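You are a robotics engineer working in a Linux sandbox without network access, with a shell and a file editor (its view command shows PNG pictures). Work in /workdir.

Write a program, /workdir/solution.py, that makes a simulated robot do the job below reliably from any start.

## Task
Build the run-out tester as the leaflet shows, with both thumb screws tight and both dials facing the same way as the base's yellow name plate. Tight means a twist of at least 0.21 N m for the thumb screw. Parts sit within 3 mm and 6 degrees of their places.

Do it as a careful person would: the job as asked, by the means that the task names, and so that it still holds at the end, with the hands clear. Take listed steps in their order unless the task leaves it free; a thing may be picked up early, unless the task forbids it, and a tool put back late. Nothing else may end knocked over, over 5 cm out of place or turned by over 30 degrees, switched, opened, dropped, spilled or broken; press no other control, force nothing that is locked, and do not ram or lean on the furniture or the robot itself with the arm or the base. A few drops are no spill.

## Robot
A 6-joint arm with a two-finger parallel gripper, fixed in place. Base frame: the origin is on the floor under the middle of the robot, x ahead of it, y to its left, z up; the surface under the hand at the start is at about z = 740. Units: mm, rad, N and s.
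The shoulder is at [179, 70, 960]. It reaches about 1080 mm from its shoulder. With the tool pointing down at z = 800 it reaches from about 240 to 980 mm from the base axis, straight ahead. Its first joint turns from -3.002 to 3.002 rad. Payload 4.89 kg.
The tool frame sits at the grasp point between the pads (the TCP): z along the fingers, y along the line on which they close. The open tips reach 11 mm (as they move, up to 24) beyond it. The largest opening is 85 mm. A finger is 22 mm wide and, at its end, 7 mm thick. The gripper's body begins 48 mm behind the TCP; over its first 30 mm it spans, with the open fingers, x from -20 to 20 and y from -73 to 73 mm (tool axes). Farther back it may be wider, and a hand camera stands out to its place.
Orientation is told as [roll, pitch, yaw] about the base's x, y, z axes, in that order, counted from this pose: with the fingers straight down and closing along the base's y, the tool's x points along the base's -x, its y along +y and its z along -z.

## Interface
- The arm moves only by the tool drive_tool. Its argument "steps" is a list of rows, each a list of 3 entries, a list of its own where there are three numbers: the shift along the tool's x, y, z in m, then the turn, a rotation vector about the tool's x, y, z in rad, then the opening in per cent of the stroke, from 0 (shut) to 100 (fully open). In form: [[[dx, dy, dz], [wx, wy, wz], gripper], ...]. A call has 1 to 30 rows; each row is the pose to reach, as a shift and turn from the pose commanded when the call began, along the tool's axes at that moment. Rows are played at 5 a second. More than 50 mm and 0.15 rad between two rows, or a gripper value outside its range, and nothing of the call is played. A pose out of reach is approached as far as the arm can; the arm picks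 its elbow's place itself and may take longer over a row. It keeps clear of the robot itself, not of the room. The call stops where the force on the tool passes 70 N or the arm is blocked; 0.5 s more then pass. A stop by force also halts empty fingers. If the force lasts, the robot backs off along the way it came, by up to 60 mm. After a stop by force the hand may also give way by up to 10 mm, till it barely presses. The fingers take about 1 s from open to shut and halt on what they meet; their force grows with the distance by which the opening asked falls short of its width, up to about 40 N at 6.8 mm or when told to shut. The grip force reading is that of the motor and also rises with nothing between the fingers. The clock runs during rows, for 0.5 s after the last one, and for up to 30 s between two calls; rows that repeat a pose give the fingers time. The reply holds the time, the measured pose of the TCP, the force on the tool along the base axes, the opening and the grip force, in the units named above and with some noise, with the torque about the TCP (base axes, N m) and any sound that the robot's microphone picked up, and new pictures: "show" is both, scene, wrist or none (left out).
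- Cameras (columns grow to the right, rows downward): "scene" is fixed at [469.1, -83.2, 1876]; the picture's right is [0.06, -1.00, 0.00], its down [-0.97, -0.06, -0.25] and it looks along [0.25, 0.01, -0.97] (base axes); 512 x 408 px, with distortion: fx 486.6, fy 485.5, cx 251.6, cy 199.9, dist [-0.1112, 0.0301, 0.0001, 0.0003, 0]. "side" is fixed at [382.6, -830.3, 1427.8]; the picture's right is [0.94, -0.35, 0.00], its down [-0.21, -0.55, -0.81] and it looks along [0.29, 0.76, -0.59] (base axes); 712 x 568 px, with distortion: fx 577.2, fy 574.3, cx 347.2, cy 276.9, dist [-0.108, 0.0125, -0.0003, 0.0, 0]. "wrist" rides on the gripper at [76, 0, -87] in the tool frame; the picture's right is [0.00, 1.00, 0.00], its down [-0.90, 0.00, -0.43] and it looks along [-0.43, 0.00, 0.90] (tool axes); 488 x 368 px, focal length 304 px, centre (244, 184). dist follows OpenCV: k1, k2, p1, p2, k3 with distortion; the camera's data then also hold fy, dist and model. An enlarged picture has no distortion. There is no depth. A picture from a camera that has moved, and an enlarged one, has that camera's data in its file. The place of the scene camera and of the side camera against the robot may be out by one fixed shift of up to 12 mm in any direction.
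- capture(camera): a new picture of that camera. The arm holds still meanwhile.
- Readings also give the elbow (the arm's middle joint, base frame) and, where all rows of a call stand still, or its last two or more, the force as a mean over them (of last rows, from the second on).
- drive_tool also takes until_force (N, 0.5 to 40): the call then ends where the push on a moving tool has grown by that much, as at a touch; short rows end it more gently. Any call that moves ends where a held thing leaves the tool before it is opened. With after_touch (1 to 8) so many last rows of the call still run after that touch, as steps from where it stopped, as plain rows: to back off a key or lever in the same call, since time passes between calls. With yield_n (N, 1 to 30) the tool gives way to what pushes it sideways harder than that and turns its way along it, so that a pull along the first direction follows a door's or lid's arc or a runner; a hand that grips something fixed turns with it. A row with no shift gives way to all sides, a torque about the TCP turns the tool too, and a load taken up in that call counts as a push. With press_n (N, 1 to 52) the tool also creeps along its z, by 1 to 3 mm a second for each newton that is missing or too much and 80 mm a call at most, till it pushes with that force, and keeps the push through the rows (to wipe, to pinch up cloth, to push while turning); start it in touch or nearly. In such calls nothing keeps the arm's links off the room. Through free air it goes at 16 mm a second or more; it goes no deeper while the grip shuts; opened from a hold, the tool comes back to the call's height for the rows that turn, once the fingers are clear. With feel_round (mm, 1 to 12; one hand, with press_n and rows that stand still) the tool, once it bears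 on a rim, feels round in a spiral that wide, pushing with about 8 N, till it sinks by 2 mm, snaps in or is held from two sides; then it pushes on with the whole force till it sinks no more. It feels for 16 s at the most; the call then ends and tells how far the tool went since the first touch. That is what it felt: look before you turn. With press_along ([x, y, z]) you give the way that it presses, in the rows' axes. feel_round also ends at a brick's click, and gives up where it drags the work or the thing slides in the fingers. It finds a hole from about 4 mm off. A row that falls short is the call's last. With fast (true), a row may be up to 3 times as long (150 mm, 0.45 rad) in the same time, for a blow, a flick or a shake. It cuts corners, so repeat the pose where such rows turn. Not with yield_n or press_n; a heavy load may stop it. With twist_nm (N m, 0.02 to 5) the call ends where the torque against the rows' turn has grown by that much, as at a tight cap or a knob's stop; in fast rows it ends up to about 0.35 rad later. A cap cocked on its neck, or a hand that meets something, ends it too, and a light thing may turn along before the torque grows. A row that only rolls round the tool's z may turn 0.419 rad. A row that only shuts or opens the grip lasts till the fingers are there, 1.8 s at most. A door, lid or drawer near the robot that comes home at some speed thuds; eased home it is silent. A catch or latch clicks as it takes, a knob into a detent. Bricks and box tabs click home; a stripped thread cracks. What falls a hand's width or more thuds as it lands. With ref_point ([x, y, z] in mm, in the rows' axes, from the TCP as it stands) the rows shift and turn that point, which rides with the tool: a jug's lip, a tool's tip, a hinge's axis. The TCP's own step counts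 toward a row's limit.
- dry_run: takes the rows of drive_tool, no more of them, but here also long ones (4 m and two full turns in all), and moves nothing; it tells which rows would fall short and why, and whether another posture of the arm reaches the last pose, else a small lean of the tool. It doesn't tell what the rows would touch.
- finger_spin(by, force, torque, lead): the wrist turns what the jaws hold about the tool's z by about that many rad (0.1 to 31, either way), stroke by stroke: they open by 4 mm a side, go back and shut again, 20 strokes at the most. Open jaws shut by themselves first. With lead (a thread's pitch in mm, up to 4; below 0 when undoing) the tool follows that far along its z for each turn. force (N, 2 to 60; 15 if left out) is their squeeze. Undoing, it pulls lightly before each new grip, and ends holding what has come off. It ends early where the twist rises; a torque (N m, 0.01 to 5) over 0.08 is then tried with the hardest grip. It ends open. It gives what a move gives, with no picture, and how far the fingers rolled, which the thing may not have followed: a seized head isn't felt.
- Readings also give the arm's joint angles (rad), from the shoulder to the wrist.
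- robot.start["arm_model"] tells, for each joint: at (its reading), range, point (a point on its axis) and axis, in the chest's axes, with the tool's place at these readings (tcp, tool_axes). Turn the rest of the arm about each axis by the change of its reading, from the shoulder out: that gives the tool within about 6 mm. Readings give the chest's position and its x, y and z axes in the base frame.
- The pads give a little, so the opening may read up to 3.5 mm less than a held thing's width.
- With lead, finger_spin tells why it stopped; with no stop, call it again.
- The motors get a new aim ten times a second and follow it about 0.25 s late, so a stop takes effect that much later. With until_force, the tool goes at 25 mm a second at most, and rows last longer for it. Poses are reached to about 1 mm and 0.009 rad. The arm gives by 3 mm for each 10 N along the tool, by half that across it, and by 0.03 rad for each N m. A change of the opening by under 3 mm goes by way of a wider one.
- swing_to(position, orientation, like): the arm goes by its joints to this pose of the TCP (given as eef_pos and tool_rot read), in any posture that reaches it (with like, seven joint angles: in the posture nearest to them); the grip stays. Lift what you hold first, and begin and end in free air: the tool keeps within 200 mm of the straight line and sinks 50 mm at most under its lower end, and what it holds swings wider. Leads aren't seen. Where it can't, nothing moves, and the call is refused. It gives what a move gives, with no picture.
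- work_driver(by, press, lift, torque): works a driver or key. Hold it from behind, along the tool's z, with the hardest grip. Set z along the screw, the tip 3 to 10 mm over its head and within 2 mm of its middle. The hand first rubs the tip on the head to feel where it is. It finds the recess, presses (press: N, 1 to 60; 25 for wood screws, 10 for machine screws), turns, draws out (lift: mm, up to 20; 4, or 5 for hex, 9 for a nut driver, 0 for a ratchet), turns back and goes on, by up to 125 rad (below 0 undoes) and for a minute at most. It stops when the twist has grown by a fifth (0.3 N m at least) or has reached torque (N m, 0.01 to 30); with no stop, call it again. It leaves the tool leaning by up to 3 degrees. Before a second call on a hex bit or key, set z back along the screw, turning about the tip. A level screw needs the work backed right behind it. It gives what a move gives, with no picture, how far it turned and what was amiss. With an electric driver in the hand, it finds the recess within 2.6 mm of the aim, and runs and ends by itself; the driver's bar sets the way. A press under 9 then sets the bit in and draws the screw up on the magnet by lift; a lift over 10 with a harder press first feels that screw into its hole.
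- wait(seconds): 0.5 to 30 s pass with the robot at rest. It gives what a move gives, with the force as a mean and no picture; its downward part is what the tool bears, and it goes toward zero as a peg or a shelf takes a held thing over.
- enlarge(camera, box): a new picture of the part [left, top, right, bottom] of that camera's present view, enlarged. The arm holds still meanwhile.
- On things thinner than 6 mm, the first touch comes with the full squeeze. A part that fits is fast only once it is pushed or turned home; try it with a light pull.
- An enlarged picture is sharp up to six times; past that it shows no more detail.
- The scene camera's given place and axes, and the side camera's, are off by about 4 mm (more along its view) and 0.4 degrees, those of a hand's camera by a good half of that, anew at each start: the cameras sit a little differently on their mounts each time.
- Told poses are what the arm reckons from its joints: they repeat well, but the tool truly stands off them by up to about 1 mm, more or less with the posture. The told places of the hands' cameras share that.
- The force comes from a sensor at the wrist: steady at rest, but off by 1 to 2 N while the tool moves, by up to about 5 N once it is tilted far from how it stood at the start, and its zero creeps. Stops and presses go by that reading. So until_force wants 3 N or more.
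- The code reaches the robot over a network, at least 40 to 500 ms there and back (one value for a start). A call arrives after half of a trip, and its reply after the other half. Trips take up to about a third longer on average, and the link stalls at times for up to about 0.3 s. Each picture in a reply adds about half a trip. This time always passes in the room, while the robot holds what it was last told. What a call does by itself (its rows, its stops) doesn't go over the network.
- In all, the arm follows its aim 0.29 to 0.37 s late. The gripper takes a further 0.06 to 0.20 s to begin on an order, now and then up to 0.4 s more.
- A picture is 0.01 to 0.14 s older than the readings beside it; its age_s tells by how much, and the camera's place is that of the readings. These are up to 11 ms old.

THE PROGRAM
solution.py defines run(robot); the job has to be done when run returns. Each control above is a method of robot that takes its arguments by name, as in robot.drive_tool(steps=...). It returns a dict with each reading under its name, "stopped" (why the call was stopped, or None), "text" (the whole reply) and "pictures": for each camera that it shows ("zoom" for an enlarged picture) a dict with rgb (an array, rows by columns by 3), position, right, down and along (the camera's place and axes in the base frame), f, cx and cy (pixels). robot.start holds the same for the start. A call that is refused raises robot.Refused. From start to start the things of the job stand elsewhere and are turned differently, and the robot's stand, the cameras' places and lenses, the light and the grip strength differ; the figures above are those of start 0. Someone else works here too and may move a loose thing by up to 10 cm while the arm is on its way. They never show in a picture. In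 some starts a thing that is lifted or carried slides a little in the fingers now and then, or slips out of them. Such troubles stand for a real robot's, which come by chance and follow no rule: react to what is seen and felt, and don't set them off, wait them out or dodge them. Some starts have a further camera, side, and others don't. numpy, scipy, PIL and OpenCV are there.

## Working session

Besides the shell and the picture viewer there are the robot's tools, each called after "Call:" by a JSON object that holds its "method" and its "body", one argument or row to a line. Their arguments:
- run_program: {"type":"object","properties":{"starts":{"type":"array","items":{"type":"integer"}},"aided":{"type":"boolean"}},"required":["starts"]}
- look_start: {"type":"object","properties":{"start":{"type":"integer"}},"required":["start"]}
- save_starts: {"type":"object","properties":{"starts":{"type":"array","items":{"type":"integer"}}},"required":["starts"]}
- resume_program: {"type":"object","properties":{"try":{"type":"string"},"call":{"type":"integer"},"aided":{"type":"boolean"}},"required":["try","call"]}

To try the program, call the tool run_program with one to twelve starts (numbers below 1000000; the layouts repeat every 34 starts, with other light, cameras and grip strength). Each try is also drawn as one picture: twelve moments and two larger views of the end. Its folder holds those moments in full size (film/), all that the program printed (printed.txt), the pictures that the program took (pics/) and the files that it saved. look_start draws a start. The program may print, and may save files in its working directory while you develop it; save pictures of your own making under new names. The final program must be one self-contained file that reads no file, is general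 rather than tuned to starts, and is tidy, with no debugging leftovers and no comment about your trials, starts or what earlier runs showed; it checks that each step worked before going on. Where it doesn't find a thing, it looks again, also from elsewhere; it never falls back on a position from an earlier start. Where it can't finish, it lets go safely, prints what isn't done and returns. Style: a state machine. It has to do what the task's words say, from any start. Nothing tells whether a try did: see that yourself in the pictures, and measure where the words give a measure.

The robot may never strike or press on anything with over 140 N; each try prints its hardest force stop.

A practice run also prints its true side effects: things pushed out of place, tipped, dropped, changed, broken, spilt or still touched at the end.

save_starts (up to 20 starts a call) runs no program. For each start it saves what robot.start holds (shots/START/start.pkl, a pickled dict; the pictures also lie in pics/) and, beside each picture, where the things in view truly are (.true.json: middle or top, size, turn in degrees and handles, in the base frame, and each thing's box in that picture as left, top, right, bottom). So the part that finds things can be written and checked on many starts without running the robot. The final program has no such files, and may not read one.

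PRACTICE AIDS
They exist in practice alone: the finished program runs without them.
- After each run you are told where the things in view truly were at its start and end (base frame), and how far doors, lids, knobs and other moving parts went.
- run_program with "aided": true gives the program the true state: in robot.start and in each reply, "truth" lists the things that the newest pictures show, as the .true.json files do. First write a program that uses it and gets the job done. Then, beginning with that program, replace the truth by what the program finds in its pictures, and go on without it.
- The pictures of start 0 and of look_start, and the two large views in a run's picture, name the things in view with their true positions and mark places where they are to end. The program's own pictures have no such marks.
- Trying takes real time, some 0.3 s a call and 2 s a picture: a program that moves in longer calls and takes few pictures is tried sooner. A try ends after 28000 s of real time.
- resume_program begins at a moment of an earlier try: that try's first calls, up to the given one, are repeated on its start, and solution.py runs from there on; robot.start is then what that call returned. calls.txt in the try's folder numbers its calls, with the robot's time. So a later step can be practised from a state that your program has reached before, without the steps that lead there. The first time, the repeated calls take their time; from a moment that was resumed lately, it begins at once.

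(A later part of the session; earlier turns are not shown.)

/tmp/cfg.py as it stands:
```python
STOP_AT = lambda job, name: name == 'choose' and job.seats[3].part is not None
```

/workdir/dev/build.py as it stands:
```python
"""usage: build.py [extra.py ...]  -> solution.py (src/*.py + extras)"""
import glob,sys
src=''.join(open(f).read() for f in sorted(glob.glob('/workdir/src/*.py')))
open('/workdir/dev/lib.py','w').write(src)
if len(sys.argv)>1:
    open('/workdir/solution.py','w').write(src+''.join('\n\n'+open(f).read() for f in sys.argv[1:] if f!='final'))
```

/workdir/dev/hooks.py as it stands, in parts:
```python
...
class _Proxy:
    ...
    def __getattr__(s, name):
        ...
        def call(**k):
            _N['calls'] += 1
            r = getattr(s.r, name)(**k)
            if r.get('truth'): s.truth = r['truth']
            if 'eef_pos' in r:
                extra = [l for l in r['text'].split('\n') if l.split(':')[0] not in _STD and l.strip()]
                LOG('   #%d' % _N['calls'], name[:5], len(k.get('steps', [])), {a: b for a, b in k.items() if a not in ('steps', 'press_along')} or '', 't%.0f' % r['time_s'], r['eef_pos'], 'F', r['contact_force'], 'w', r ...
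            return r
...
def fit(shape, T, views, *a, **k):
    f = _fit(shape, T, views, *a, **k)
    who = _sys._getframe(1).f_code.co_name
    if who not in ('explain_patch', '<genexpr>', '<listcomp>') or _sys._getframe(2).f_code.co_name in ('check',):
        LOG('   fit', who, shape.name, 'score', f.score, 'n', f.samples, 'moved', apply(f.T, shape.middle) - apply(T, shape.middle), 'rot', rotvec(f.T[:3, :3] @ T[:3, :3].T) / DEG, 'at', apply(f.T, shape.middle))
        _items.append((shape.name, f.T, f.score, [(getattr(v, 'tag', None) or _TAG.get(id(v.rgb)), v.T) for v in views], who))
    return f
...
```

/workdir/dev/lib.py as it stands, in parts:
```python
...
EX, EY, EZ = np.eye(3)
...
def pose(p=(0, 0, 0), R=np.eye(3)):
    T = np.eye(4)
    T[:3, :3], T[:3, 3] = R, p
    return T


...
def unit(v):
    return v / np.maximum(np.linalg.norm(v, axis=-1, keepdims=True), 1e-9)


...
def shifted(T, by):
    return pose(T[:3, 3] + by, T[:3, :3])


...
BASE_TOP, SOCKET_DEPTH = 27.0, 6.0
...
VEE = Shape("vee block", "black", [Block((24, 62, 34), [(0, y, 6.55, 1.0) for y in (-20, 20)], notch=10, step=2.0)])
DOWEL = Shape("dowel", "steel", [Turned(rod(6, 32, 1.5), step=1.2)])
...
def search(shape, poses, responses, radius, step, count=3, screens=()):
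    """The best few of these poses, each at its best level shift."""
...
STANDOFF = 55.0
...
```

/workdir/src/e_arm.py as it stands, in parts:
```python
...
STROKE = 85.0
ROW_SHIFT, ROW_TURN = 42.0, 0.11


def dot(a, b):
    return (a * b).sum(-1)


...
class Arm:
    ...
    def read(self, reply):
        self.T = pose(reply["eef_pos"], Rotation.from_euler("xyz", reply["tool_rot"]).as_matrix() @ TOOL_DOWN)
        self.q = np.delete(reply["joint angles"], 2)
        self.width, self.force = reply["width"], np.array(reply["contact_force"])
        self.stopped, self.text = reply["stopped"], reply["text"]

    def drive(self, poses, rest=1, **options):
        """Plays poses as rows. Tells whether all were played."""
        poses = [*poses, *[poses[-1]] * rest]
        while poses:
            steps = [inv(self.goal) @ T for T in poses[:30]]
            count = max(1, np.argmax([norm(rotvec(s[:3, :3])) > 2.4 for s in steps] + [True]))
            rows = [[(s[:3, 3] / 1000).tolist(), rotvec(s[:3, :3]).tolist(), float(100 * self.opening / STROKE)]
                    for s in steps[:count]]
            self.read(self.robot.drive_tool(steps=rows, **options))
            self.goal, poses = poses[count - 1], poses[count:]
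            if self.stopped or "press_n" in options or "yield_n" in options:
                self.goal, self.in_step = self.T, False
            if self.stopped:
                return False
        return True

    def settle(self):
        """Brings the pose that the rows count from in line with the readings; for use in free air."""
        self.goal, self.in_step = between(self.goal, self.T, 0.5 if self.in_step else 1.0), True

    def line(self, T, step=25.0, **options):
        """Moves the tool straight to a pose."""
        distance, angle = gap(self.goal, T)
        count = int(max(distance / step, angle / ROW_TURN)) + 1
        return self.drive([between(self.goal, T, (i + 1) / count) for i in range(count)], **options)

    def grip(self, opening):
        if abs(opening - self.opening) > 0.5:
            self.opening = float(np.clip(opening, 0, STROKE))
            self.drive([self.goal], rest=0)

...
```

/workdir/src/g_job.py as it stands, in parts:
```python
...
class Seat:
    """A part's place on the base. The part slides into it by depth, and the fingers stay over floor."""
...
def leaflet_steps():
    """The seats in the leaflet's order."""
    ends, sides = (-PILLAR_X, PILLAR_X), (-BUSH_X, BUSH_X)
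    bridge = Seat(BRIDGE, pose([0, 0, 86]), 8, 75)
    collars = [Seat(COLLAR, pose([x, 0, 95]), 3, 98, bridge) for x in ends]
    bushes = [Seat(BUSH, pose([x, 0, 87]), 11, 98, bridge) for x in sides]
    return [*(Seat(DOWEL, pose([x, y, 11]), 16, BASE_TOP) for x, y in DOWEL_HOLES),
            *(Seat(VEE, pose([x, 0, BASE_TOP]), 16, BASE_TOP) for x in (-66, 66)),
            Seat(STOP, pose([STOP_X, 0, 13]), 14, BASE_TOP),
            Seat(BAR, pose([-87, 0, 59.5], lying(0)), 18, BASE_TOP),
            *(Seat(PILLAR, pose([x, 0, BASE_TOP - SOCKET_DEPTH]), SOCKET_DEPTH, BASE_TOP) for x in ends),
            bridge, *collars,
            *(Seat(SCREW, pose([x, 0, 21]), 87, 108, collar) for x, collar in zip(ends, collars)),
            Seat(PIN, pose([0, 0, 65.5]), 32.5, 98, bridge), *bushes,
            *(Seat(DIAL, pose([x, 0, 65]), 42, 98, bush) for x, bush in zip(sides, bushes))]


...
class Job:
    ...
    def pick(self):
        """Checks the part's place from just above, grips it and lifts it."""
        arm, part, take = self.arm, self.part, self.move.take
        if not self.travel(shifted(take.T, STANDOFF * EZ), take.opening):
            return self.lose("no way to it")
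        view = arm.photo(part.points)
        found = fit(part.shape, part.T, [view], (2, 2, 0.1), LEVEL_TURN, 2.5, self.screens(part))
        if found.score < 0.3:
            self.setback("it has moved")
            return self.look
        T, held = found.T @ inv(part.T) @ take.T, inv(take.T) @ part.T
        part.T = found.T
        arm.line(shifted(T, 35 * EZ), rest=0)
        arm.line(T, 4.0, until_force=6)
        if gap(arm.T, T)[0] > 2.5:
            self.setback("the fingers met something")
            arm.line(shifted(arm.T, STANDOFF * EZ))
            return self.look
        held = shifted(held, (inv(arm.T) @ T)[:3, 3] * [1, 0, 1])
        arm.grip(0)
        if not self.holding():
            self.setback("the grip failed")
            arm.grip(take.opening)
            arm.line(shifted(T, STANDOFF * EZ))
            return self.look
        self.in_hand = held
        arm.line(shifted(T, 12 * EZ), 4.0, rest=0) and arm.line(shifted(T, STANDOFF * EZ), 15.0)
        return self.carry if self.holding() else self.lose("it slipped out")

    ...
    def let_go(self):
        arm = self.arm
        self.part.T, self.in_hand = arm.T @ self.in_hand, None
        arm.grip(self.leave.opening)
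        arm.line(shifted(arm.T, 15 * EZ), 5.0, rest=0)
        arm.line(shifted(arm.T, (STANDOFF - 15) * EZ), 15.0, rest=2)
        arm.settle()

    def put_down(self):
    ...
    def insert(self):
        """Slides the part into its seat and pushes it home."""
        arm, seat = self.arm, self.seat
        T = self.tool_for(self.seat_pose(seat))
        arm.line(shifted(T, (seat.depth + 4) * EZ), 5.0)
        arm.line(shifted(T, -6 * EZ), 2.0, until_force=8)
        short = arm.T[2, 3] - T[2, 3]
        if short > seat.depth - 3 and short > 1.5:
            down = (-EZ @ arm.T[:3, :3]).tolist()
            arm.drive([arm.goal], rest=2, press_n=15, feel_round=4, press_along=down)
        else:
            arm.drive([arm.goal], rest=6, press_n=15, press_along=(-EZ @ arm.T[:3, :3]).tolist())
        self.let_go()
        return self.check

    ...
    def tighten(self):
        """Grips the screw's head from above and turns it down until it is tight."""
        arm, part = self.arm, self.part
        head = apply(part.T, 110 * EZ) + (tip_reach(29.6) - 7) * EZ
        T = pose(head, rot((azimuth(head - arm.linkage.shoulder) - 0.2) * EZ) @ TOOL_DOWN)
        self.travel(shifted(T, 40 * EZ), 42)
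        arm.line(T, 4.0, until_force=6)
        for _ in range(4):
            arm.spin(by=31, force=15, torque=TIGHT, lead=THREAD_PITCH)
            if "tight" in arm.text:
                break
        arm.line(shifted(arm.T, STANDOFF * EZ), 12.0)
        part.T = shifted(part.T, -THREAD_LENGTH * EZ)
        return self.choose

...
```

```bash
cd /workdir; cut -c1-260 runs/008_start3/log.txt | head -120
```

```text
== survey None None  call 0 real 0
   #1 drive 16  t4 [200.0, -379.7, 1090.1] F [0.1, 1.1, 0.1] w 85.10  ['mean force: [-0.07, 0.95, 0.42]', "joints allow a turn about the tool's z of: [3.316, -2.618]"]
   map p001
   find tester base 0.75 [697.11  52.19 753.5 ] z [0. 0. 1.]
   fit calibrate tester base score 0.61 n 816 moved [-0.02  0.04 -0.62] rot [-0.    0.    0.01] at [697.09  52.24 752.88]
   #23 drive 22  t34 [696.9, 52.1, 1000.1] F [0.7, 0.7, 0.4] w 85.10  ['mean force: [0.69, 0.75, 0.43]', "joints allow a turn about the tool's z of: [1.571, -4.538]"]
   photo p002 #24 f 304
   #25 drive 20  t39 [697.0, 51.8, 999.6] F [0.2, 0.5, 1.0] w 85.10  ['mean force: [0.08, 0.32, 0.79]', "joints allow a turn about the tool's z of: [3.142, -2.793]"]
   photo p003 #26 f 304
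   #27 drive 20  t45 [697.1, 52.9, 1000.0] F [0.0, 0.2, 0.6] w 85.10  ['mean force: [0.15, 0.24, 0.8]', "joints allow a turn about the tool's z of: [4.887, -1.047]"]
   photo p004 #28 f 304
   #29 drive 7  t48 [697.3, 51.6, 875.0] F [0.9, 0.2, 1.1] w 85.10  ['mean force: [0.84, 0.28, 0.85]', "joints allow a turn about the tool's z of: [4.887, -1.047]"]
   photo p005 #30 f 304
   #31 drive 20  t53 [697.4, 52.4, 875.1] F [0.5, 0.9, 0.5] w 85.10  ['mean force: [0.3, 0.75, 0.64]', "joints allow a turn about the tool's z of: [3.142, -2.793]"]
   photo p006 #32 f 304
   #33 drive 20  t59 [696.9, 52.6, 875.4] F [0.3, 0.7, 0.4] w 85.10  ['mean force: [0.57, 0.42, 0.31]', "joints allow a turn about the tool's z of: [1.571, -4.538]"]
   photo p007 #34 f 304
   find tester base 0.76 [695.36  58.31 753.5 ] z [0. 0. 1.]
   find bridge 0.81 [868.02  64.42 746.  ] z [-0.  0.  1.]
   find screw rack 0.78 [ 838.35 -251.72  762.5 ] z [-0. -0.  1.]
   find pin rack 0.75 [799.56 361.17 751.  ] z [-0. -0.  1.]
   find cradle 0.73 [797.97  63.58 750.5 ] z [ 0. -0.  1.]
   find dial 0.66 [ 630.55 -329.52  748.75] z [ 0.37  0.93 -0.  ]
   find dial 0.66 [ 732.13 -341.82  748.75] z [ 0.81  0.58 -0.  ]
   find vee block 0.72 [784.82 190.11 757.  ] z [-0. -0. -1.]
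   find vee block 0.67 [548.39 219.1  757.  ] z [0. 0. 1.]
   find thumb screw 0.63 [ 827.01 -400.81  750.17] z [0.99 0.06 0.1 ]
   find thumb screw 0.57 [792.45 -64.62 750.17] z [-0.54 -0.83  0.1 ]
   find collar 0.74 [ 815.2  -454.79  746.5 ] z [0. 0. 1.]
   find collar 0.72 [ 691.99 -289.54  746.5 ] z [0. 0. 1.]
   find orange pin 0.66 [946.35 278.24 769.  ] z [ 0. -0.  1.]
   find end stop 0.75 [700.22 485.75 769.  ] z [0. 0. 1.]
   find bush 0.71 [ 601.39 -434.68  750.  ] z [ 0. -0.  1.]
   find bush 0.67 [ 586.76 -377.73  750.  ] z [-0. -0.  1.]
   find pillar 0.75 [ 764.02 -202.15  776.5 ] z [0. 0. 1.]
   find pillar 0.61 [598.04 162.77 776.5 ] z [0. 0. 1.]
   find test bar 0.75 [500.74 -10.21 746.  ] z [-0.43  0.9   0.  ]
   find dowel 0.55 [831.95 244.61 756.  ] z [0. 0. 1.]
   find dowel 0.55 [804.27 259.75 756.  ] z [ 0. -0.  1.]
   find dowel 0.47 [882.88 341.32 756.  ] z [0. 0. 1.]
   find dowel 0.43 [716.24 392.58 756.  ] z [0. 0. 1.]
== choose None None  call 34 real 94
== look 0:dowel dowel  call 34 real 94
   #35 drive 9  t92 [805.0, 227.5, 864.3] F [0.3, 0.6, -0.6] w 85.10  ['mean force: [0.3, 0.81, -0.15]', "joints allow a turn about the tool's z of: [1.396, -4.538]"]
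   photo p008 #36 f 1169
   find dowel 0.83 [804.44 259.6  756.  ] z [-0.  0.  1.]
   fit look dowel score 0.80 n 54 moved [-0.  0.  0.] rot [-0. -0.  0.] at [804.44 259.6  756.  ]
== plan 0:dowel dowel  call 36 real 107
   move cost 3.74 w 12 open 22 take 1.85 tilt 0 G [ 0.  0. -1. -3.  0. 45.] 
== pick 0:dowel dowel  call 36 real 110
   #37 drive 23  t102 [794.6, 247.9, 886.0] F [0.7, 0.1, 1.0] w 21.70  ["joints allow a turn about the tool's z of: [3.665, -2.269]"]
   #38 drive 12  t105 [804.4, 257.2, 840.0] F [0.3, 0.5, 0.2] w 21.70  ['mean force: [0.4, 0.42, 0.35]', "joints allow a turn about the tool's z of: [4.363, -1.571]"]
   photo p009 #39 f 1470
   fit pick dowel score 0.87 n 136 moved [-0.51  0.1   0.01] rot [-0.  0. -0.] at [803.93 259.7  756.01]
   #40 drive 1  t107 [804.4, 256.1, 820.7] F [0.2, 0.6, 0.5] w 21.70  ["joints allow a turn about the tool's z of: [4.363, -1.571]"]
   #41 drive 10 {'until_force': 6} t110 [804.4, 256.4, 785.0] F [0.4, 0.4, 0.8] w 21.70  ["joints allow a turn about the tool's z of: [4.363, -1.571]"]
   #42 drive 1  t111 [804.3, 256.4, 784.9] F [0.3, 0.4, 1.3] w 12.20  ['mean force: [0.44, 0.51, 1.11]', "joints allow a turn about the tool's z of: [4.363, -1.571]"]
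   #43 drive 4  t113 [804.1, 256.4, 797.0] F [0.1, 0.8, -0.2] w 12.20  ["joints allow a turn about the tool's z of: [4.363, -1.571]"]
   #44 drive 4  t115 [804.1, 256.4, 840.4] F [0.6, 0.9, 0.4] w 12.20  ["joints allow a turn about the tool's z of: [4.363, -1.571]"]
== carry 0:dowel dowel  call 44 real 124
   #45 drive 20  t120 [711.5, 124.5, 856.9] F [-0.7, 1.1, 0.3] w 12.20  ['mean force: [0.05, 0.88, 0.09]', "joints allow a turn about the tool's z of: [2.967, -2.967]"]
   photo p010 #46 f 304
   fit carry tester base score 0.59 n 538 moved [0.12 0.06 0.  ] rot [-0.    0.    0.06] at [695.55  58.36 753.79]
== aim 0:dowel dowel  call 46 real 131
   #47 drive 5  t123 [711.6, 124.5, 828.1] F [0.6, 0.8, 0.7] w 12.20  ['mean force: [0.63, 0.64, 0.6]', "joints allow a turn about the tool's z of: [2.967, -2.967]"]
   photo p011 #48 f 873
   fit measure_in_hand dowel score 0.65 n 136 moved [ 0.32 -0.01 -0.52] rot [-0.57  0.14  0.  ] at [-2.98 -0.01 28.47]
   fit aim tester base score 0.69 n 84 moved [0.13 0.26 0.  ] rot [ 0.  0. -0.] at [695.69  58.62 753.79]
== insert 0:dowel dowel  call 48 real 135
   #49 drive 4  t125 [711.8, 125.2, 815.3] F [0.2, 0.5, 0.1] w 12.20  ["joints allow a turn about the tool's z of: [2.967, -2.967]"]
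   #50 drive 15 {'until_force': 8} t129 [712.0, 125.1, 797.8] F [0.2, 1.4, 0.5] w 12.20 stopped in row 14: the force on the tool changed by as much as was asked; the commanded pose now lies on the row's line, as far along as the tool got ["joints allow a turn 
   #51 drive 7 {'press_n': 15} t131 [712.6, 125.1, 796.2] F [-1.4, 0.3, 15.4] w 12.20  ['mean force: [-1.96, 0.69, 13.09]', "joints allow a turn about the tool's z of: [2.967, -2.967]"]
   #52 drive 1  t133 [712.6, 125.1, 796.3] F [0.8, 0.7, 0.1] w 22.00  ['mean force: [0.66, 0.62, 0.44]', "joints allow a turn about the tool's z of: [2.967, -2.967]"]
   #53 drive 4  t135 [712.1, 124.9, 804.8] F [0.7, 0.6, 0.3] w 21.70  ["joints allow a turn about the tool's z of: [2.967, -2.967]"]
   #54 drive 5  t137 [711.6, 125.0, 837.8] F [0.2, 0.4, 0.4] w 22.00  ['mean force: [-0.05, 0.68, 0.23]', "joints allow a turn about the tool's z of: [2.967, -2.967]"]
== check 0:dowel dowel  call 54 real 148
   photo p012 #55 f 1348
   fit <genexpr> dowel score 0.74 n 108 moved [0.15 0.06 5.99] rot [0.03 0.02 0.  ] at [715.11 124.89 769.28]
   fit <genexpr> dowel score 0.74 n 110 moved [0.02 0.05 2.27] rot [ 0.03 -0.01  0.  ] at [714.98 124.89 769.57]
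   fit <genexpr> dowel score 0.74 n 110 moved [-0.12  0.05 -1.46] rot [ 0.02 -0.05  0.  ] at [714.84 124.89 769.83]
   fit <genexpr> dowel score 0.72 n 112 moved [-0.25  0.05 -5.18] rot [ 0.03 -0.09  0.  ] at [714.71 124.88 770.11]
== choose 0:dowel dowel  call 55 real 149
== look 1:dowel dowel  call 55 real 149
   #56 drive 18  t143 [843.0, 214.9, 864.1] F [0.8, 0.3, 1.0] w 85.10  ['mean force: [0.85, 0.46, 0.59]', "joints allow a turn about the tool's z of: [1.745, -4.189]"]
   photo p013 #57 f 1166
   find dowel 0.80 [832.23 245.05 756.  ] z [0. 0. 1.]
   fit look dowel score 0.80 n 54 moved [ 0. -0.  0.] rot [-0. -0. -0.] at [832.23 245.04 756.  ]
== plan 1:dowel dowel  call 57 real 153
   move cost 1.89 w 12 open 28 take 0.09 tilt 0 G [ 0.  0. -1.  0.  0. 45.] 
== pick 1:dowel dowel  call 57 real 159
   #58 drive 18  t154 [832.4, 244.7, 840.2] F [0.1, 0.6, 0.9] w 28.50  ['mean force: [0.35, 0.91, 0.47]', "joints allow a turn about the tool's z of: [2.793, -3.142]"]
   photo p014 #59 f 1473
   fit pick dowel score 0.71 n 136 moved [ 0.03 -0.23  0.01] rot [-0.  0.  0.] at [832.26 244.82 756.01]
   #60 drive 1  t156 [832.4, 244.8, 820.2] F [0.1, 0.4, 1.0] w 28.50  ["joints allow a turn about the tool's z of: [2.793, -3.142]"]
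   #61 drive 10 {'until_force': 6} t159 [832.6, 244.8, 785.0] F [0.6, 0.2, 0.9] w 28.50  ["joints allow a turn about the tool's z of: [2.793, -3.142]"]
   #62 drive 1  t160 [832.6, 244.8, 785.1] F [0.3, 0.0, 0.8] w 12.20  ['mean force: [0.43, 0.02, 0.69]', "joints allow a turn about the tool's z of: [2.793, -3.142]"]
   #63 drive 4  t162 [832.6, 244.8, 796.5] F [0.3, 1.0, -0.5] w 12.20  ["joints allow a turn about the tool's z of: [2.793, -3.142]"]
   #64 drive 4  t164 [832.6, 244.9, 839.6] F [0.7, 1.0, -0.2] w 12.20  ["joints allow a turn about the tool's z of: [2.793, -3.142]"]
== carry 1:dowel dowel  call 64 real 171
   #65 drive 11  t167 [674.9, 124.7, 857.2] F [0.7, 0.2, -0.3] w 12.20  ['mean force: [0.57, 0.35, 0.35]', "joints allow a turn about the tool's z of: [2.967, -2.967]"]
   photo p015 #66 f 304
   fit carry tester base score 0.56 n 526 moved [ 0.63 -0.21 -0.  ] rot [-0.    0.    0.15] at [696.31  58.41 753.79]
== aim 1:dowel dowel  call 66 real 175
   #67 drive 5  t170 [676.0, 124.5, 828.3] F [0.0, 0.4, 0.3] w 12.20  ['mean force: [0.45, 0.47, -0.06]', "joints allow a turn about the tool's z of: [2.967, -2.967]"]
   photo p016 #68 f 873
   fit measure_in_hand dowel score 0.69 n 136 moved [-0.1   0.07  0.34] rot [-0.21  0.24 -0.  ] at [ 0.24  0.07 29.33]
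   fit aim tester base score 0.72 n 111 moved [-0.62  0.37 -0.  ] rot [-0.    0.    0.01] at [695.69  58.78 753.79]
== insert 1:dowel dowel  call 68 real 177
   #69 drive 4  t172 [675.4, 124.6, 816.8] F [0.2, 1.0, 0.3] w 12.20  ["joints allow a turn about the tool's z of: [2.967, -2.967]"]
   #70 drive 15 {'until_force': 8} t176 [674.9, 124.7, 798.3] F [0.8, 0.5, 1.2] w 12.20 stopped in row 13: the force on the tool changed by as much as was asked; the commanded pose now lies on the row's line, as far along as the tool got ["joints allow a turn 
   #71 drive 7 {'press_n': 15} t178 [676.0, 124.7, 797.5] F [0.4, -0.2, 13.1] w 12.20  ['mean force: [-0.79, 0.21, 12.38]', "joints allow a turn about the tool's z of: [2.967, -2.967]"]
   #72 drive 1  t180 [676.0, 124.7, 797.6] F [0.4, 0.2, 0.4] w 22.00  ['mean force: [0.35, 0.25, 0.98]', "joints allow a turn about the tool's z of: [2.967, -2.967]"]
   #73 drive 4  t182 [675.0, 124.8, 806.5] F [0.4, 0.3, 0.0] w 22.00  ["joints allow a turn about the tool's z of: [2.967, -2.967]"]
   #74 drive 5  t184 [674.0, 124.3, 840.8] F [0.8, 0.9, 0.2] w 22.00  ['mean force: [0.56, 0.58, 0.3]', "joints allow a turn about the tool's z of: [2.967, -2.967]"]
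== check 1:dowel dowel  call 74 real 189
   photo p017 #75 f 1374
   fit <genexpr> dowel score 0.73 n 108 moved [0.02 0.02 5.81] rot [-0.05 -0.    0.  ] at [674.81 124.52 769.1 ]
   fit <genexpr> dowel score 0.72 n 110 moved [-0.12  0.03  2.12] rot [-0.01 -0.04  0.  ] at [674.66 124.53 769.41]
   fit <genexpr> dowel score 0.73 n 110 moved [-0.25  0.02 -1.6 ] rot [-0.02 -0.08  0.  ] at [674.54 124.52 769.7 ]
   fit <genexpr> dowel score 0.73 n 110 moved [-0.39  0.01 -5.3 ] rot [-0.04 -0.13  0.  ] at [674.4  124.51 769.99]
```

```bash
cd /workdir; python3 - <<'E'
s=open('src/g_job.py').read()
s=s.replace("Seat(DOWEL, pose([x, y, 11]), 16, BASE_TOP)","Seat(DOWEL, pose([x, y, 13]), 14, BASE_TOP)").replace("Seat(VEE, pose([x, 0, BASE_TOP]), 16, BASE_TOP)","Seat(VEE, pose([x, 0, BASE_TOP]), 18, BASE_TOP)")
s=s.replace('''        self.part.T, self.in_hand = arm.T @ self.in_hand, None
        arm.grip(self.leave.opening)
        arm.line(shifted(arm.T, 15 * EZ), 5.0, rest=0)
        arm.line(shifted(arm.T, (STANDOFF - 15) * EZ), 15.0, rest=2)
        arm.settle()
''','''        self.part.T, self.in_hand = arm.T @ self.in_hand, None
        arm.grip(self.leave.opening)
        arm.rise(STANDOFF)
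''')
s=s.replace('''        arm.line(shifted(T, 12 * EZ), 4.0, rest=0) and arm.line(shifted(T, STANDOFF * EZ), 15.0)
''','''        arm.rise(STANDOFF)
''')
s=s.replace("            arm.line(shifted(arm.T, STANDOFF * EZ))\n","            arm.rise(STANDOFF)\n").replace("            arm.line(shifted(T, STANDOFF * EZ))\n","            arm.rise(STANDOFF)\n").replace("        arm.line(shifted(arm.T, STANDOFF * EZ), 12.0)\n","        arm.rise(STANDOFF)\n")
s=s.replace('''            down = (-EZ @ arm.T[:3, :3]).tolist()
            arm.drive([arm.goal], rest=2, press_n=15, feel_round=4, press_along=down)
        else:
            arm.drive([arm.goal], rest=6, press_n=15, press_along=(-EZ @ arm.T[:3, :3]).tolist())
''','''            arm.press(15, feel_round=4)
        else:
            arm.press(15)
''')
open('src/g_job.py','w').write(s)
s=open('src/e_arm.py').read()
s=s.replace('''            self.goal, poses = poses[count - 1], poses[count:]
            if self.stopped or "press_n" in options or "yield_n" in options:
                self.goal, self.in_step = self.T, False
            if self.stopped:
                return False
        return True
''','''            way, self.goal, poses = unit((poses[-1] - self.goal)[:3, 3]), poses[count - 1], poses[count:]
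            if self.stopped and "until_force" in options:
                self.goal = shifted(self.goal, way * dot(way, (self.T - self.goal)[:3, 3]))
            elif self.stopped:
                self.goal = self.T
            if self.stopped:
                self.in_step = False
                return False
        return True
''')
s=s.replace('''    def grip(self, opening):''','''    def rise(self, height):
        """Lifts the tool straight up, slowly at first."""
        heights = [h for h in (2, 5, 9, 15, 24, *range(36, int(height), 15)) if h < height] + [height]
        done = self.drive([shifted(self.goal, h * EZ) for h in heights], rest=2)
        self.settle()
        return done

    def press(self, force, **options):
        """Pushes straight down, and eases off again. Returns the tool's pose under the push."""
        self.drive([self.goal], rest=6, press_n=force, press_along=(-self.goal[2, :3]).tolist(), **options)
        pushed, self.in_step = self.T, False
        self.goal = shifted(self.T, -GIVE * self.force[2] * EZ)
        self.line(pushed, 2.0, rest=0)
        return pushed

    def grip(self, opening):''')
s=s.replace("ROW_SHIFT, ROW_TURN = 42.0, 0.11\n","ROW_SHIFT, ROW_TURN = 42.0, 0.11\nGIVE = 0.33\n")
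open('src/e_arm.py','w').write(s)
s=open('dev/hooks.py').read()
s=s.replace("if l.split(':')[0] not in _STD and l.strip()]","if l.split(':')[0] not in _STD and l.strip() and not l.startswith(('mean force','joints allow'))]")
s=s.replace("r['stopped'] or '', extra or '')","(r['stopped'] or '').replace('the force on the tool changed by as much as was asked; the commanded pose now lies on the row\\'s line, as far along as the tool got','TOUCH'), extra or '')")
s=s.replace("'t%.0f' % r['time_s'], r['eef_pos'], 'F', r['contact_force']","'t%.0f' % r['time_s'], r['eef_pos'], 'F', r['contact_force'], *(['T', r['ft_torque']] if name != 'drive_tool' else [])")
s=s.replace("""    if who not in ('explain_patch', '<genexpr>', '<listcomp>') or _sys._getframe(2).f_code.co_name in ('check',):""","""    if who == '<genexpr>' and _sys._getframe(2).f_code.co_name == 'check': who = 'check'
    if who not in ('explain_patch', '<genexpr>', '<listcomp>'):""")
open('dev/hooks.py','w').write(s)
E
cat > dev/brief.py <<'E'
"""brief.py run_dir [from_seat]: one line per part move"""
import sys,re
for d in sys.argv[1:]:
    print('#####',d); out='';chk=[]
    L=open(f'/workdir/runs/{d}/log.txt').read().split('\n'); st=''
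    def nums(s): return re.findall(r'-?\d+\.?\d*(?:e-?\d+)?',s)
    def vec(l,key): return ','.join('%.1f'%float(x) for x in nums(l.split(key)[1].split(']')[0]))
    for i,l in enumerate(L):
        w=l.split()
        if not w: continue
        if chk and not l.startswith('   fit check'):
            out+=' chk%.2f z%s'%max(chk); chk=[]
        if w[0]=='==':
            st=w[1]
            if st in('look','survey','finish','sweep','inspect','give_up'):
                if out: print(out)
                out='%s %s #%s r%s'%(st[:6],' '.join(w[2:-4]).replace('None',''),w[-3],w[-1])
            elif st not in('plan','pick','carry','aim','check','choose'): out+=' '+st[:3].upper()
        elif w[0]=='!!': out+=' !!'+' '.join(w[2:])
        elif w[0]=='fit':
            sc=float(l.split('score')[1].split()[0])
            if w[1]=='check': chk.append((sc,vec(l,' at ').split(',')[2]))
            elif w[1]=='measure_in_hand': out+=' hand%.2f(%s;%s)'%(sc,vec(l,'moved'),vec(l,'rot').split(',')[1])
            elif w[1] in('pick','aim'): out+=' %s%.2f(%s)'%(w[1][0],sc,','.join(vec(l,'moved').split(',')[:2]))
            else: out+=' %s%.2f'%(w[1][0],sc)
        elif w[0]=='leaning': out+=' lean'+w[1]
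        elif w[0]=='find' and st=='look': out+=' f'+re.search(r' (-?\d\.\d\d) ',l).group(1)
        elif w[0]=='move': out+=' cost%s t%s'%(w[2],l.split('tilt')[1].split()[0])+(' ASIDE' if 'aside' in l else '')
        elif w[0][0]=='#':
            if 'feel' in l: out+=' FEEL'
            if st in('insert',) and ('press_n' in l or 'until' in l): out+=' z%s F(%s)'%(nums(l.split('[')[1])[2],vec(l,' F '))
            tail=l.split(' w ')[1].split(' ',1)[1].strip() if ' w ' in l else ''
            if tail and 'TOUCH' not in tail: out+=' {%s}'%tail[:170]
        elif w[0] in('Traceback','File') or 'Error' in l: out+='\n'+l
    print(out)
E
echo > /tmp/cfg.py; python3 dev/build.py dev/hooks.py /tmp/cfg.py; python3 -c "import solution"; python3 dev/brief.py 008_start3
```

```text
##### 008_start3
survey   #0 r0 {['mean force: [-0.07, 0.95, 0.42]', "joints allow a turn about the tool's z of: [3.316, -2.618]"]} c0.61 {['mean force: [0.69, 0.75, 0.43]', "joints allow a turn about the tool's z of: [1.571, -4.538]"]} {['mean force: [0.08, 0.32, 0.79]', "joints allow a turn about the tool's z of: [3.142, -2.793]"]} {['mean force: [0.15, 0.24, 0.8]', "joints allow a turn about the tool's z of: [4.887, -1.047]"]} {['mean force: [0.84, 0.28, 0.85]', "joints allow a turn about the tool's z of: [4.887, -1.047]"]} {['mean force: [0.3, 0.75, 0.64]', "joints allow a turn about the tool's z of: [3.142, -2.793]"]} {['mean force: [0.57, 0.42, 0.31]', "joints allow a turn about the tool's z of: [1.571, -4.538]"]}
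look 0:dowel dowel #34 r94 {['mean force: [0.3, 0.81, -0.15]', "joints allow a turn about the tool's z of: [1.396, -4.538]"]} f0.83 l0.80 cost3.74 t0 {["joints allow a turn about the tool's z of: [3.665, -2.269]"]} {['mean force: [0.4, 0.42, 0.35]', "joints allow a turn about the tool's z of: [4.363, -1.571]"]} p0.87(-0.5,0.1) {["joints allow a turn about the tool's z of: [4.363, -1.571]"]} {["joints allow a turn about the tool's z of: [4.363, -1.571]"]} {['mean force: [0.44, 0.51, 1.11]', "joints allow a turn about the tool's z of: [4.363, -1.571]"]} {["joints allow a turn about the tool's z of: [4.363, -1.571]"]} {["joints allow a turn about the tool's z of: [4.363, -1.571]"]} {['mean force: [0.05, 0.88, 0.09]', "joints allow a turn about the tool's z of: [2.967, -2.967]"]} c0.59 {['mean force: [0.63, 0.64, 0.6]', "joints allow a turn about the tool's z of: [2.967, -2.967]"]} hand0.65(0.3,-0.0,-0.5;0.1) a0.69(0.1,0.3) INS {["joints allow a turn about the tool's z of: [2.967, -2.967]"]} z797.8 F(0.2,1.4,0.5) {stopped in row 14: the force on the tool changed by as much as was asked; the commanded pose now lies on the row's line, as far along as the tool got ["joints allow a tur} z796.2 F(-1.4,0.3,15.4) {['mean force: [-1.96, 0.69, 13.09]', "joints allow a turn about the tool's z of: [2.967, -2.967]"]} {['mean force: [0.66, 0.62, 0.44]', "joints allow a turn about the tool's z of: [2.967, -2.967]"]} {["joints allow a turn about the tool's z of: [2.967, -2.967]"]} {['mean force: [-0.05, 0.68, 0.23]', "joints allow a turn about the tool's z of: [2.967, -2.967]"]} <0.74 <0.74 <0.74 <0.72
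look 1:dowel dowel #55 r149 {['mean force: [0.85, 0.46, 0.59]', "joints allow a turn about the tool's z of: [1.745, -4.189]"]} f0.80 l0.80 cost1.89 t0 {['mean force: [0.35, 0.91, 0.47]', "joints allow a turn about the tool's z of: [2.793, -3.142]"]} p0.71(0.0,-0.2) {["joints allow a turn about the tool's z of: [2.793, -3.142]"]} {["joints allow a turn about the tool's z of: [2.793, -3.142]"]} {['mean force: [0.43, 0.02, 0.69]', "joints allow a turn about the tool's z of: [2.793, -3.142]"]} {["joints allow a turn about the tool's z of: [2.793, -3.142]"]} {["joints allow a turn about the tool's z of: [2.793, -3.142]"]} {['mean force: [0.57, 0.35, 0.35]', "joints allow a turn about the tool's z of: [2.967, -2.967]"]} c0.56 {['mean force: [0.45, 0.47, -0.06]', "joints allow a turn about the tool's z of: [2.967, -2.967]"]} hand0.69(-0.1,0.1,0.3;0.2) a0.72(-0.6,0.4) INS {["joints allow a turn about the tool's z of: [2.967, -2.967]"]} z798.3 F(0.8,0.5,1.2) {stopped in row 13: the force on the tool changed by as much as was asked; the commanded pose now lies on the row's line, as far along as the tool got ["joints allow a tur} z797.5 F(0.4,-0.2,13.1) {['mean force: [-0.79, 0.21, 12.38]', "joints allow a turn about the tool's z of: [2.967, -2.967]"]} {['mean force: [0.35, 0.25, 0.98]', "joints allow a turn about the tool's z of: [2.967, -2.967]"]} {["joints allow a turn about the tool's z of: [2.967, -2.967]"]} {['mean force: [0.56, 0.58, 0.3]', "joints allow a turn about the tool's z of: [2.967, -2.967]"]} <0.73 <0.72 <0.73 <0.73
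look 2:dowel dowel #75 r189 {['mean force: [0.71, 0.58, 0.1]', "joints allow a turn about the tool's z of: [1.92, -4.014]"]} f0.78 l0.80 cost1.81 t0 {['mean force: [0.97, 0.78, 0.74]', "joints allow a turn about the tool's z of: [2.967, -2.967]"]} p0.71(-0.3,-0.1) {["joints allow a turn about the tool's z of: [2.967, -2.967]"]} {["joints allow a turn about the tool's z of: [2.967, -2.967]"]} {['mean force: [0.53, 0.96, 0.99]', "joints allow a turn about the tool's z of: [2.967, -2.967]"]} {["joints allow a turn about the tool's z of: [2.967, -2.967]"]} {["joints allow a turn about the tool's z of: [2.967, -2.967]"]} {['mean force: [0.64, 0.5, 0.42]', "joints allow a turn about the tool's z of: [2.967, -2.967]"]} c0.61 {['mean force: [0.67, 0.58, 0.09]', "joints allow a turn about the tool's z of: [2.967, -2.967]"]} hand0.67(0.6,0.2,1.1;0.0) a0.61(-0.3,0.4) INS {["joints allow a turn about the tool's z of: [2.967, -2.967]"]} z799.6 F(1.1,0.8,1.4) {stopped in row 13: the force on the tool changed by as much as was asked; the commanded pose now lies on the row's line, as far along as the tool got ["joints allow a tur} z799.4 F(-2.3,1.3,14.1) {['mean force: [-1.93, 1.17, 12.7]', "joints allow a turn about the tool's z of: [2.967, -2.967]"]} {['mean force: [0.67, 0.35, 1.21]', "joints allow a turn about the tool's z of: [2.967, -2.967]"]} {["joints allow a turn about the tool's z of: [2.967, -2.967]"]} {['mean force: [0.27, 0.64, 0.23]', "joints allow a turn about the tool's z of: [2.967, -2.967]"]} <0.76 <0.77 <0.76 <0.77
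look 3:dowel dowel #95 r234 {['mean force: [0.52, 0.42, 0.07]', "joints allow a turn about the tool's z of: [1.396, -4.712]"]} f0.77 l0.71 cost1.81 t0 {['mean force: [0.69, 0.45, 0.77]', "joints allow a turn about the tool's z of: [2.967, -3.142]"]} p0.65(0.2,0.8) {["joints allow a turn about the tool's z of: [2.967, -3.142]"]} {["joints allow a turn about the tool's z of: [2.967, -3.142]"]} {['mean force: [0.66, 0.94, 0.71]', "joints allow a turn about the tool's z of: [2.967, -3.142]"]} {["joints allow a turn about the tool's z of: [2.967, -3.142]"]} {["joints allow a turn about the tool's z of: [2.967, -3.142]"]} {['mean force: [0.32, 0.57, 0.45]', "joints allow a turn about the tool's z of: [2.967, -2.967]"]} c0.53 {['mean force: [0.51, 0.56, 0.37]', "joints allow a turn about the tool's z of: [2.967, -2.967]"]} hand0.69(0.1,0.1,0.6;0.4) a0.64(0.1,0.2) INS {["joints allow a turn about the tool's z of: [2.967, -2.967]"]} z797.7 F(0.2,0.7,1.0) {stopped in row 12: the force on the tool changed by as much as was asked; the commanded pose now lies on the row's line, as far along as the tool got ["joints allow a tur} z797.3 F(-0.3,0.8,14.1) {['mean force: [-1.36, 1.22, 12.77]', "joints allow a turn about the tool's z of: [2.967, -2.967]"]} {['mean force: [0.24, 0.65, 0.69]', "joints allow a turn about the tool's z of: [2.967, -2.967]"]} {["joints allow a turn about the tool's z of: [2.967, -2.967]"]} {['mean force: [0.21, 0.79, 0.04]', "joints allow a turn about the tool's z of: [2.967, -2.967]"]} <0.71 <0.72 <0.72 <0.72
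```

Call:
{"method": "run_program", "body": {
  "starts": [3,0,5,8],
  "aided": true
}}

```text
start 3: the program ran to its end; ended at 987 s after 401 calls; force stops 0; side effects: none; picture: runs/009_start3/film.png
truly, at the start (base frame, mm): tester base middle [695.0, 59.0, 753.0], turned -89.0 degrees; steel dowel middle [883.0, 342.0, 756.0], turned 27.0 degrees; steel dowel middle [832.0, 245.0, 756.0], turned 165.0 degrees; steel dowel middle [804.0, 260.0, 756.0], turned 134.0 degrees; steel dowel middle [716.0, 393.0, 756.0], turned 42.0 degrees; brass end stop middle [700.0, 486.0, 769.0], turned -55.0 degrees; vee block middle [548.0, 219.0, 757.0], turned -12.0 degrees; vee block middle [784.0, 190.0, 757.0], turned -170.0 degrees; test bar middle [501.0, -9.0, 746.0], turned 116.0 degrees; bridge pillar middle [764.0, -202.0, 776.0], turned -114.0 degrees; bridge pillar middle [598.0, 163.0, 776.0], turned -100.0 degrees; tester bridge middle [868.0, 65.0, 746.0], turned -90.0 degrees; clamp collar middle [815.0, -453.0, 746.0], turned -26.0 degrees; clamp collar middle [692.0, -288.0, 746.0], turned 149.0 degrees; brass stem bush middle [602.0, -433.0, 750.0], turned 94.0 degrees; brass stem bush middle [587.0, -376.0, 750.0], turned 146.0 degrees
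truly, at the end (base frame, mm): tester base middle [695.0, 59.0, 753.0], turned -89.0 degrees; steel dowel middle [676.0, -7.0, 769.0], turned 7.0 degrees; steel dowel middle [675.0, 125.0, 769.0], turned 168.0 degrees; steel dowel middle [715.0, 125.0, 769.0], turned 44.0 degrees; steel dowel middle [716.0, -7.0, 769.0], turned 13.0 degrees; brass end stop middle [500.0, 240.0, 769.0], turned -75.0 degrees; vee block middle [695.0, 126.0, 784.0], turned -89.0 degrees; vee block middle [784.0, 190.0, 757.0], turned -170.0 degrees; test bar middle [501.0, -9.0, 746.0], turned 116.0 degrees; bridge pillar middle [764.0, -202.0, 776.0], turned -114.0 degrees; bridge pillar middle [480.0, -240.0, 776.0], turned -150.0 degrees; tester bridge middle [520.0, 440.0, 746.0], turned 30.0 degrees; clamp collar middle [815.0, -453.0, 746.0], turned -26.0 degrees; clamp collar middle [692.0, -288.0, 746.0], turned 149.0 degrees; brass stem bush middle [602.0, -433.0, 750.0], turned 94.0 degrees; brass stem bush middle [587.0, -376.0, 750.0], turned 146.0 degrees
vee block: no grasp
vee block: no grasp
vee block: no grasp
vee block: no grasp
vee block: no grasp
vee block: the fingers met something
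vee block: no grasp
vee block: no grasp
vee block: no grasp
vee block: no grasp
vee block: no grasp
vee block: no grasp
vee block: no grasp
vee block: no grasp
vee block: no grasp
vee block: no grasp
vee block: no grasp
Stopped: no grasp.

start 0: the program ran to its end; ended at 554 s after 224 calls; force stops 0; side effects: rg bar is still touched; picture: runs/009_start0/film.png
truly, at the start (base frame, mm): tester base middle [748.0, 15.0, 753.0], turned -90.0 degrees; steel dowel middle [776.0, 317.0, 756.0], turned -162.0 degrees; steel dowel middle [800.0, 194.0, 756.0], turned 164.0 degrees; steel dowel middle [940.0, 373.0, 756.0], turned 96.0 degrees; steel dowel middle [678.0, -19.0, 756.0], turned -100.0 degrees; brass end stop middle [664.0, 77.0, 769.0], turned -165.0 degrees; vee block middle [659.0, 274.0, 757.0], turned 157.0 degrees; vee block middle [728.0, 300.0, 757.0], turned -175.0 degrees; test bar middle [884.0, 96.0, 746.0], turned 79.0 degrees; bridge pillar middle [648.0, -104.0, 776.0], turned -114.0 degrees; bridge pillar middle [969.0, -278.0, 776.0], turned -151.0 degrees; tester bridge middle [918.0, 15.0, 746.0], turned -90.0 degrees; clamp collar middle [525.0, -189.0, 746.0], turned -108.0 degrees; clamp collar middle [598.0, -221.0, 746.0], turned 40.0 degrees; brass stem bush middle [720.0, -236.0, 750.0], turned -70.0 degrees; brass stem bush middle [993.0, -389.0, 750.0], turned -60.0 degrees
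truly, at the end (base frame, mm): tester base middle [748.0, 15.0, 753.0], turned -90.0 degrees; steel dowel middle [768.0, -51.0, 769.0], turned 178.0 degrees; steel dowel middle [728.0, 81.0, 769.0], turned 103.0 degrees; steel dowel middle [728.0, -52.0, 769.0], turned 64.0 degrees; steel dowel middle [768.0, 81.0, 769.0], turned -99.0 degrees; brass end stop middle [748.0, 112.0, 782.0], turned 115.0 degrees; vee block middle [749.0, 80.0, 784.0], turned -90.0 degrees; vee block middle [748.0, -52.0, 784.0], turned -90.0 degrees; test bar middle [748.0, 15.0, 863.0], turned -90.0 degrees; bridge pillar middle [648.0, -104.0, 776.0], turned -114.0 degrees; bridge pillar middle [969.0, -278.0, 776.0], turned -151.0 degrees; tester bridge middle [560.0, 320.0, 746.0], turned 30.0 degrees; clamp collar middle [525.0, -189.0, 746.0], turned -108.0 degrees; clamp collar middle [598.0, -221.0, 746.0], turned 40.0 degrees; brass stem bush middle [720.0, -236.0, 750.0], turned -70.0 degrees; brass stem bush middle [993.0, -389.0, 750.0], turned -60.0 degrees
test bar: no grasp
Stopped: the base has moved.

start 5: the program ran to its end; ended at 667 s after 267 calls; force stops 0; side effects: rg bar rest is still touched; picture: runs/009_start5/film.png
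truly, at the start (base frame, mm): tester base middle [703.0, -118.0, 753.0], turned -88.0 degrees; steel dowel middle [902.0, 124.0, 756.0], turned 32.0 degrees; steel dowel middle [780.0, 302.0, 756.0], turned -95.0 degrees; steel dowel middle [615.0, -60.0, 756.0], turned -75.0 degrees; steel dowel middle [634.0, 134.0, 756.0], turned -158.0 degrees; brass end stop middle [923.0, 203.0, 769.0], turned 19.0 degrees; vee block middle [459.0, 10.0, 757.0], turned -72.0 degrees; vee block middle [713.0, 290.0, 757.0], turned -170.0 degrees; test bar middle [831.0, -188.0, 746.0], turned -81.0 degrees; bridge pillar middle [569.0, -413.0, 776.0], turned -102.0 degrees; bridge pillar middle [740.0, -344.0, 776.0], turned -103.0 degrees; tester bridge middle [870.0, -149.0, 746.0], turned -89.0 degrees; clamp collar middle [658.0, -325.0, 747.0], turned -98.0 degrees; clamp collar middle [677.0, -574.0, 746.0], turned -129.0 degrees; brass stem bush middle [624.0, -540.0, 750.0], turned -71.0 degrees; brass stem bush middle [715.0, -454.0, 750.0], turned -89.0 degrees
truly, at the end (base frame, mm): tester base middle [703.0, -118.0, 753.0], turned -88.0 degrees; steel dowel middle [725.0, -183.0, 769.0], turned 4.0 degrees; steel dowel middle [685.0, -185.0, 769.0], turned -132.0 degrees; steel dowel middle [721.0, -52.0, 769.0], turned -74.0 degrees; steel dowel middle [681.0, -53.0, 769.0], turned -165.0 degrees; brass end stop middle [700.0, -22.0, 782.0], turned -69.0 degrees; vee block middle [700.0, -52.0, 784.0], turned -88.0 degrees; vee block middle [705.0, -184.0, 784.0], turned 92.0 degrees; test bar middle [831.0, -188.0, 746.0], turned -81.0 degrees; bridge pillar middle [569.0, -413.0, 776.0], turned -102.0 degrees; bridge pillar middle [740.0, -344.0,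 776.0], turned -103.0 degrees; tester bridge middle [870.0, -149.0, 746.0], turned -89.0 degrees; clamp collar middle [658.0, -325.0, 747.0], turned -98.0 degrees; clamp collar middle [677.0, -574.0, 746.0], turned -129.0 degrees; brass stem bush middle [624.0, -540.0, 750.0], turned -71.0 degrees; brass stem bush middle [715.0, -454.0, 750.0], turned -89.0 degrees
test bar: the fingers met something
test bar: the fingers met something
test bar: the fingers met something
test bar: the fingers met something
test bar: the fingers met something
test bar: the fingers met something
test bar: the fingers met something
test bar: the fingers met something
test bar: the fingers met something
test bar: the fingers met something
test bar: the fingers met something
Stopped: the fingers met something.

start 8: the program ran to its end; ended at 229 s after 92 calls; force stops 0; side effects: none; picture: runs/009_start8/film.png
truly, at the start (base frame, mm): tester base middle [798.0, 15.0, 753.0], turned -90.0 degrees; steel dowel middle [928.0, 448.0, 756.0], turned 127.0 degrees; steel dowel middle [985.0, 382.0, 756.0], turned -26.0 degrees; steel dowel middle [1012.0, 130.0, 746.0], turned -93.0 degrees; steel dowel middle [938.0, 69.0, 756.0], turned -153.0 degrees; brass end stop middle [687.0, 104.0, 769.0], turned -147.0 degrees; vee block middle [693.0, 376.0, 757.0], turned -86.0 degrees; vee block middle [588.0, 167.0, 757.0], turned 135.0 degrees; test bar middle [925.0, -67.0, 746.0], turned -76.0 degrees; bridge pillar middle [575.0, -144.0, 776.0], turned -107.0 degrees; bridge pillar middle [704.0, -281.0, 776.0], turned -86.0 degrees; tester bridge middle [974.0, 8.0, 746.0], turned -92.0 degrees; clamp collar middle [886.0, -106.0, 746.0], turned 100.0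 degrees; clamp collar middle [840.0, -376.0, 746.0], turned 180.0 degrees; brass stem bush middle [802.0, -182.0, 750.0], turned -142.0 degrees; brass stem bush middle [560.0, -330.0, 750.0], turned -141.0 degrees
truly, at the end (base frame, mm): tester base middle [798.0, 15.0, 753.0], turned -90.0 degrees; steel dowel middle [928.0, 448.0, 756.0], turned 127.0 degrees; steel dowel middle [985.0, 382.0, 756.0], turned -26.0 degrees; steel dowel middle [1012.0, 130.0, 746.0], turned -93.0 degrees; steel dowel middle [818.0, 81.0, 769.0], turned -153.0 degrees; brass end stop middle [687.0, 104.0, 769.0], turned -147.0 degrees; vee block middle [693.0, 376.0, 757.0], turned -86.0 degrees; vee block middle [588.0, 167.0, 757.0], turned 135.0 degrees; test bar middle [925.0, -67.0, 746.0], turned -76.0 degrees; bridge pillar middle [575.0, -144.0, 776.0], turned -107.0 degrees; bridge pillar middle [704.0, -281.0, 776.0], turned -86.0 degrees; tester bridge middle [974.0, 8.0, 746.0], turned -92.0 degrees; clamp collar middle [886.0, -106.0, 746.0], turned 100.0 degrees; clamp collar middle [840.0, -376.0, 746.0], turned 180.0 degrees; brass stem bush middle [802.0, -182.0, 750.0], turned -142.0 degrees; brass stem bush middle [560.0, -330.0, 750.0], turned -141.0 degrees
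dowel: no grasp
dowel: no grasp
dowel: no grasp
dowel: no grasp
dowel: no grasp
dowel: no grasp
dowel: no grasp
dowel: no grasp
dowel: no grasp
dowel: no grasp
dowel: no grasp
Stopped: no grasp.
```

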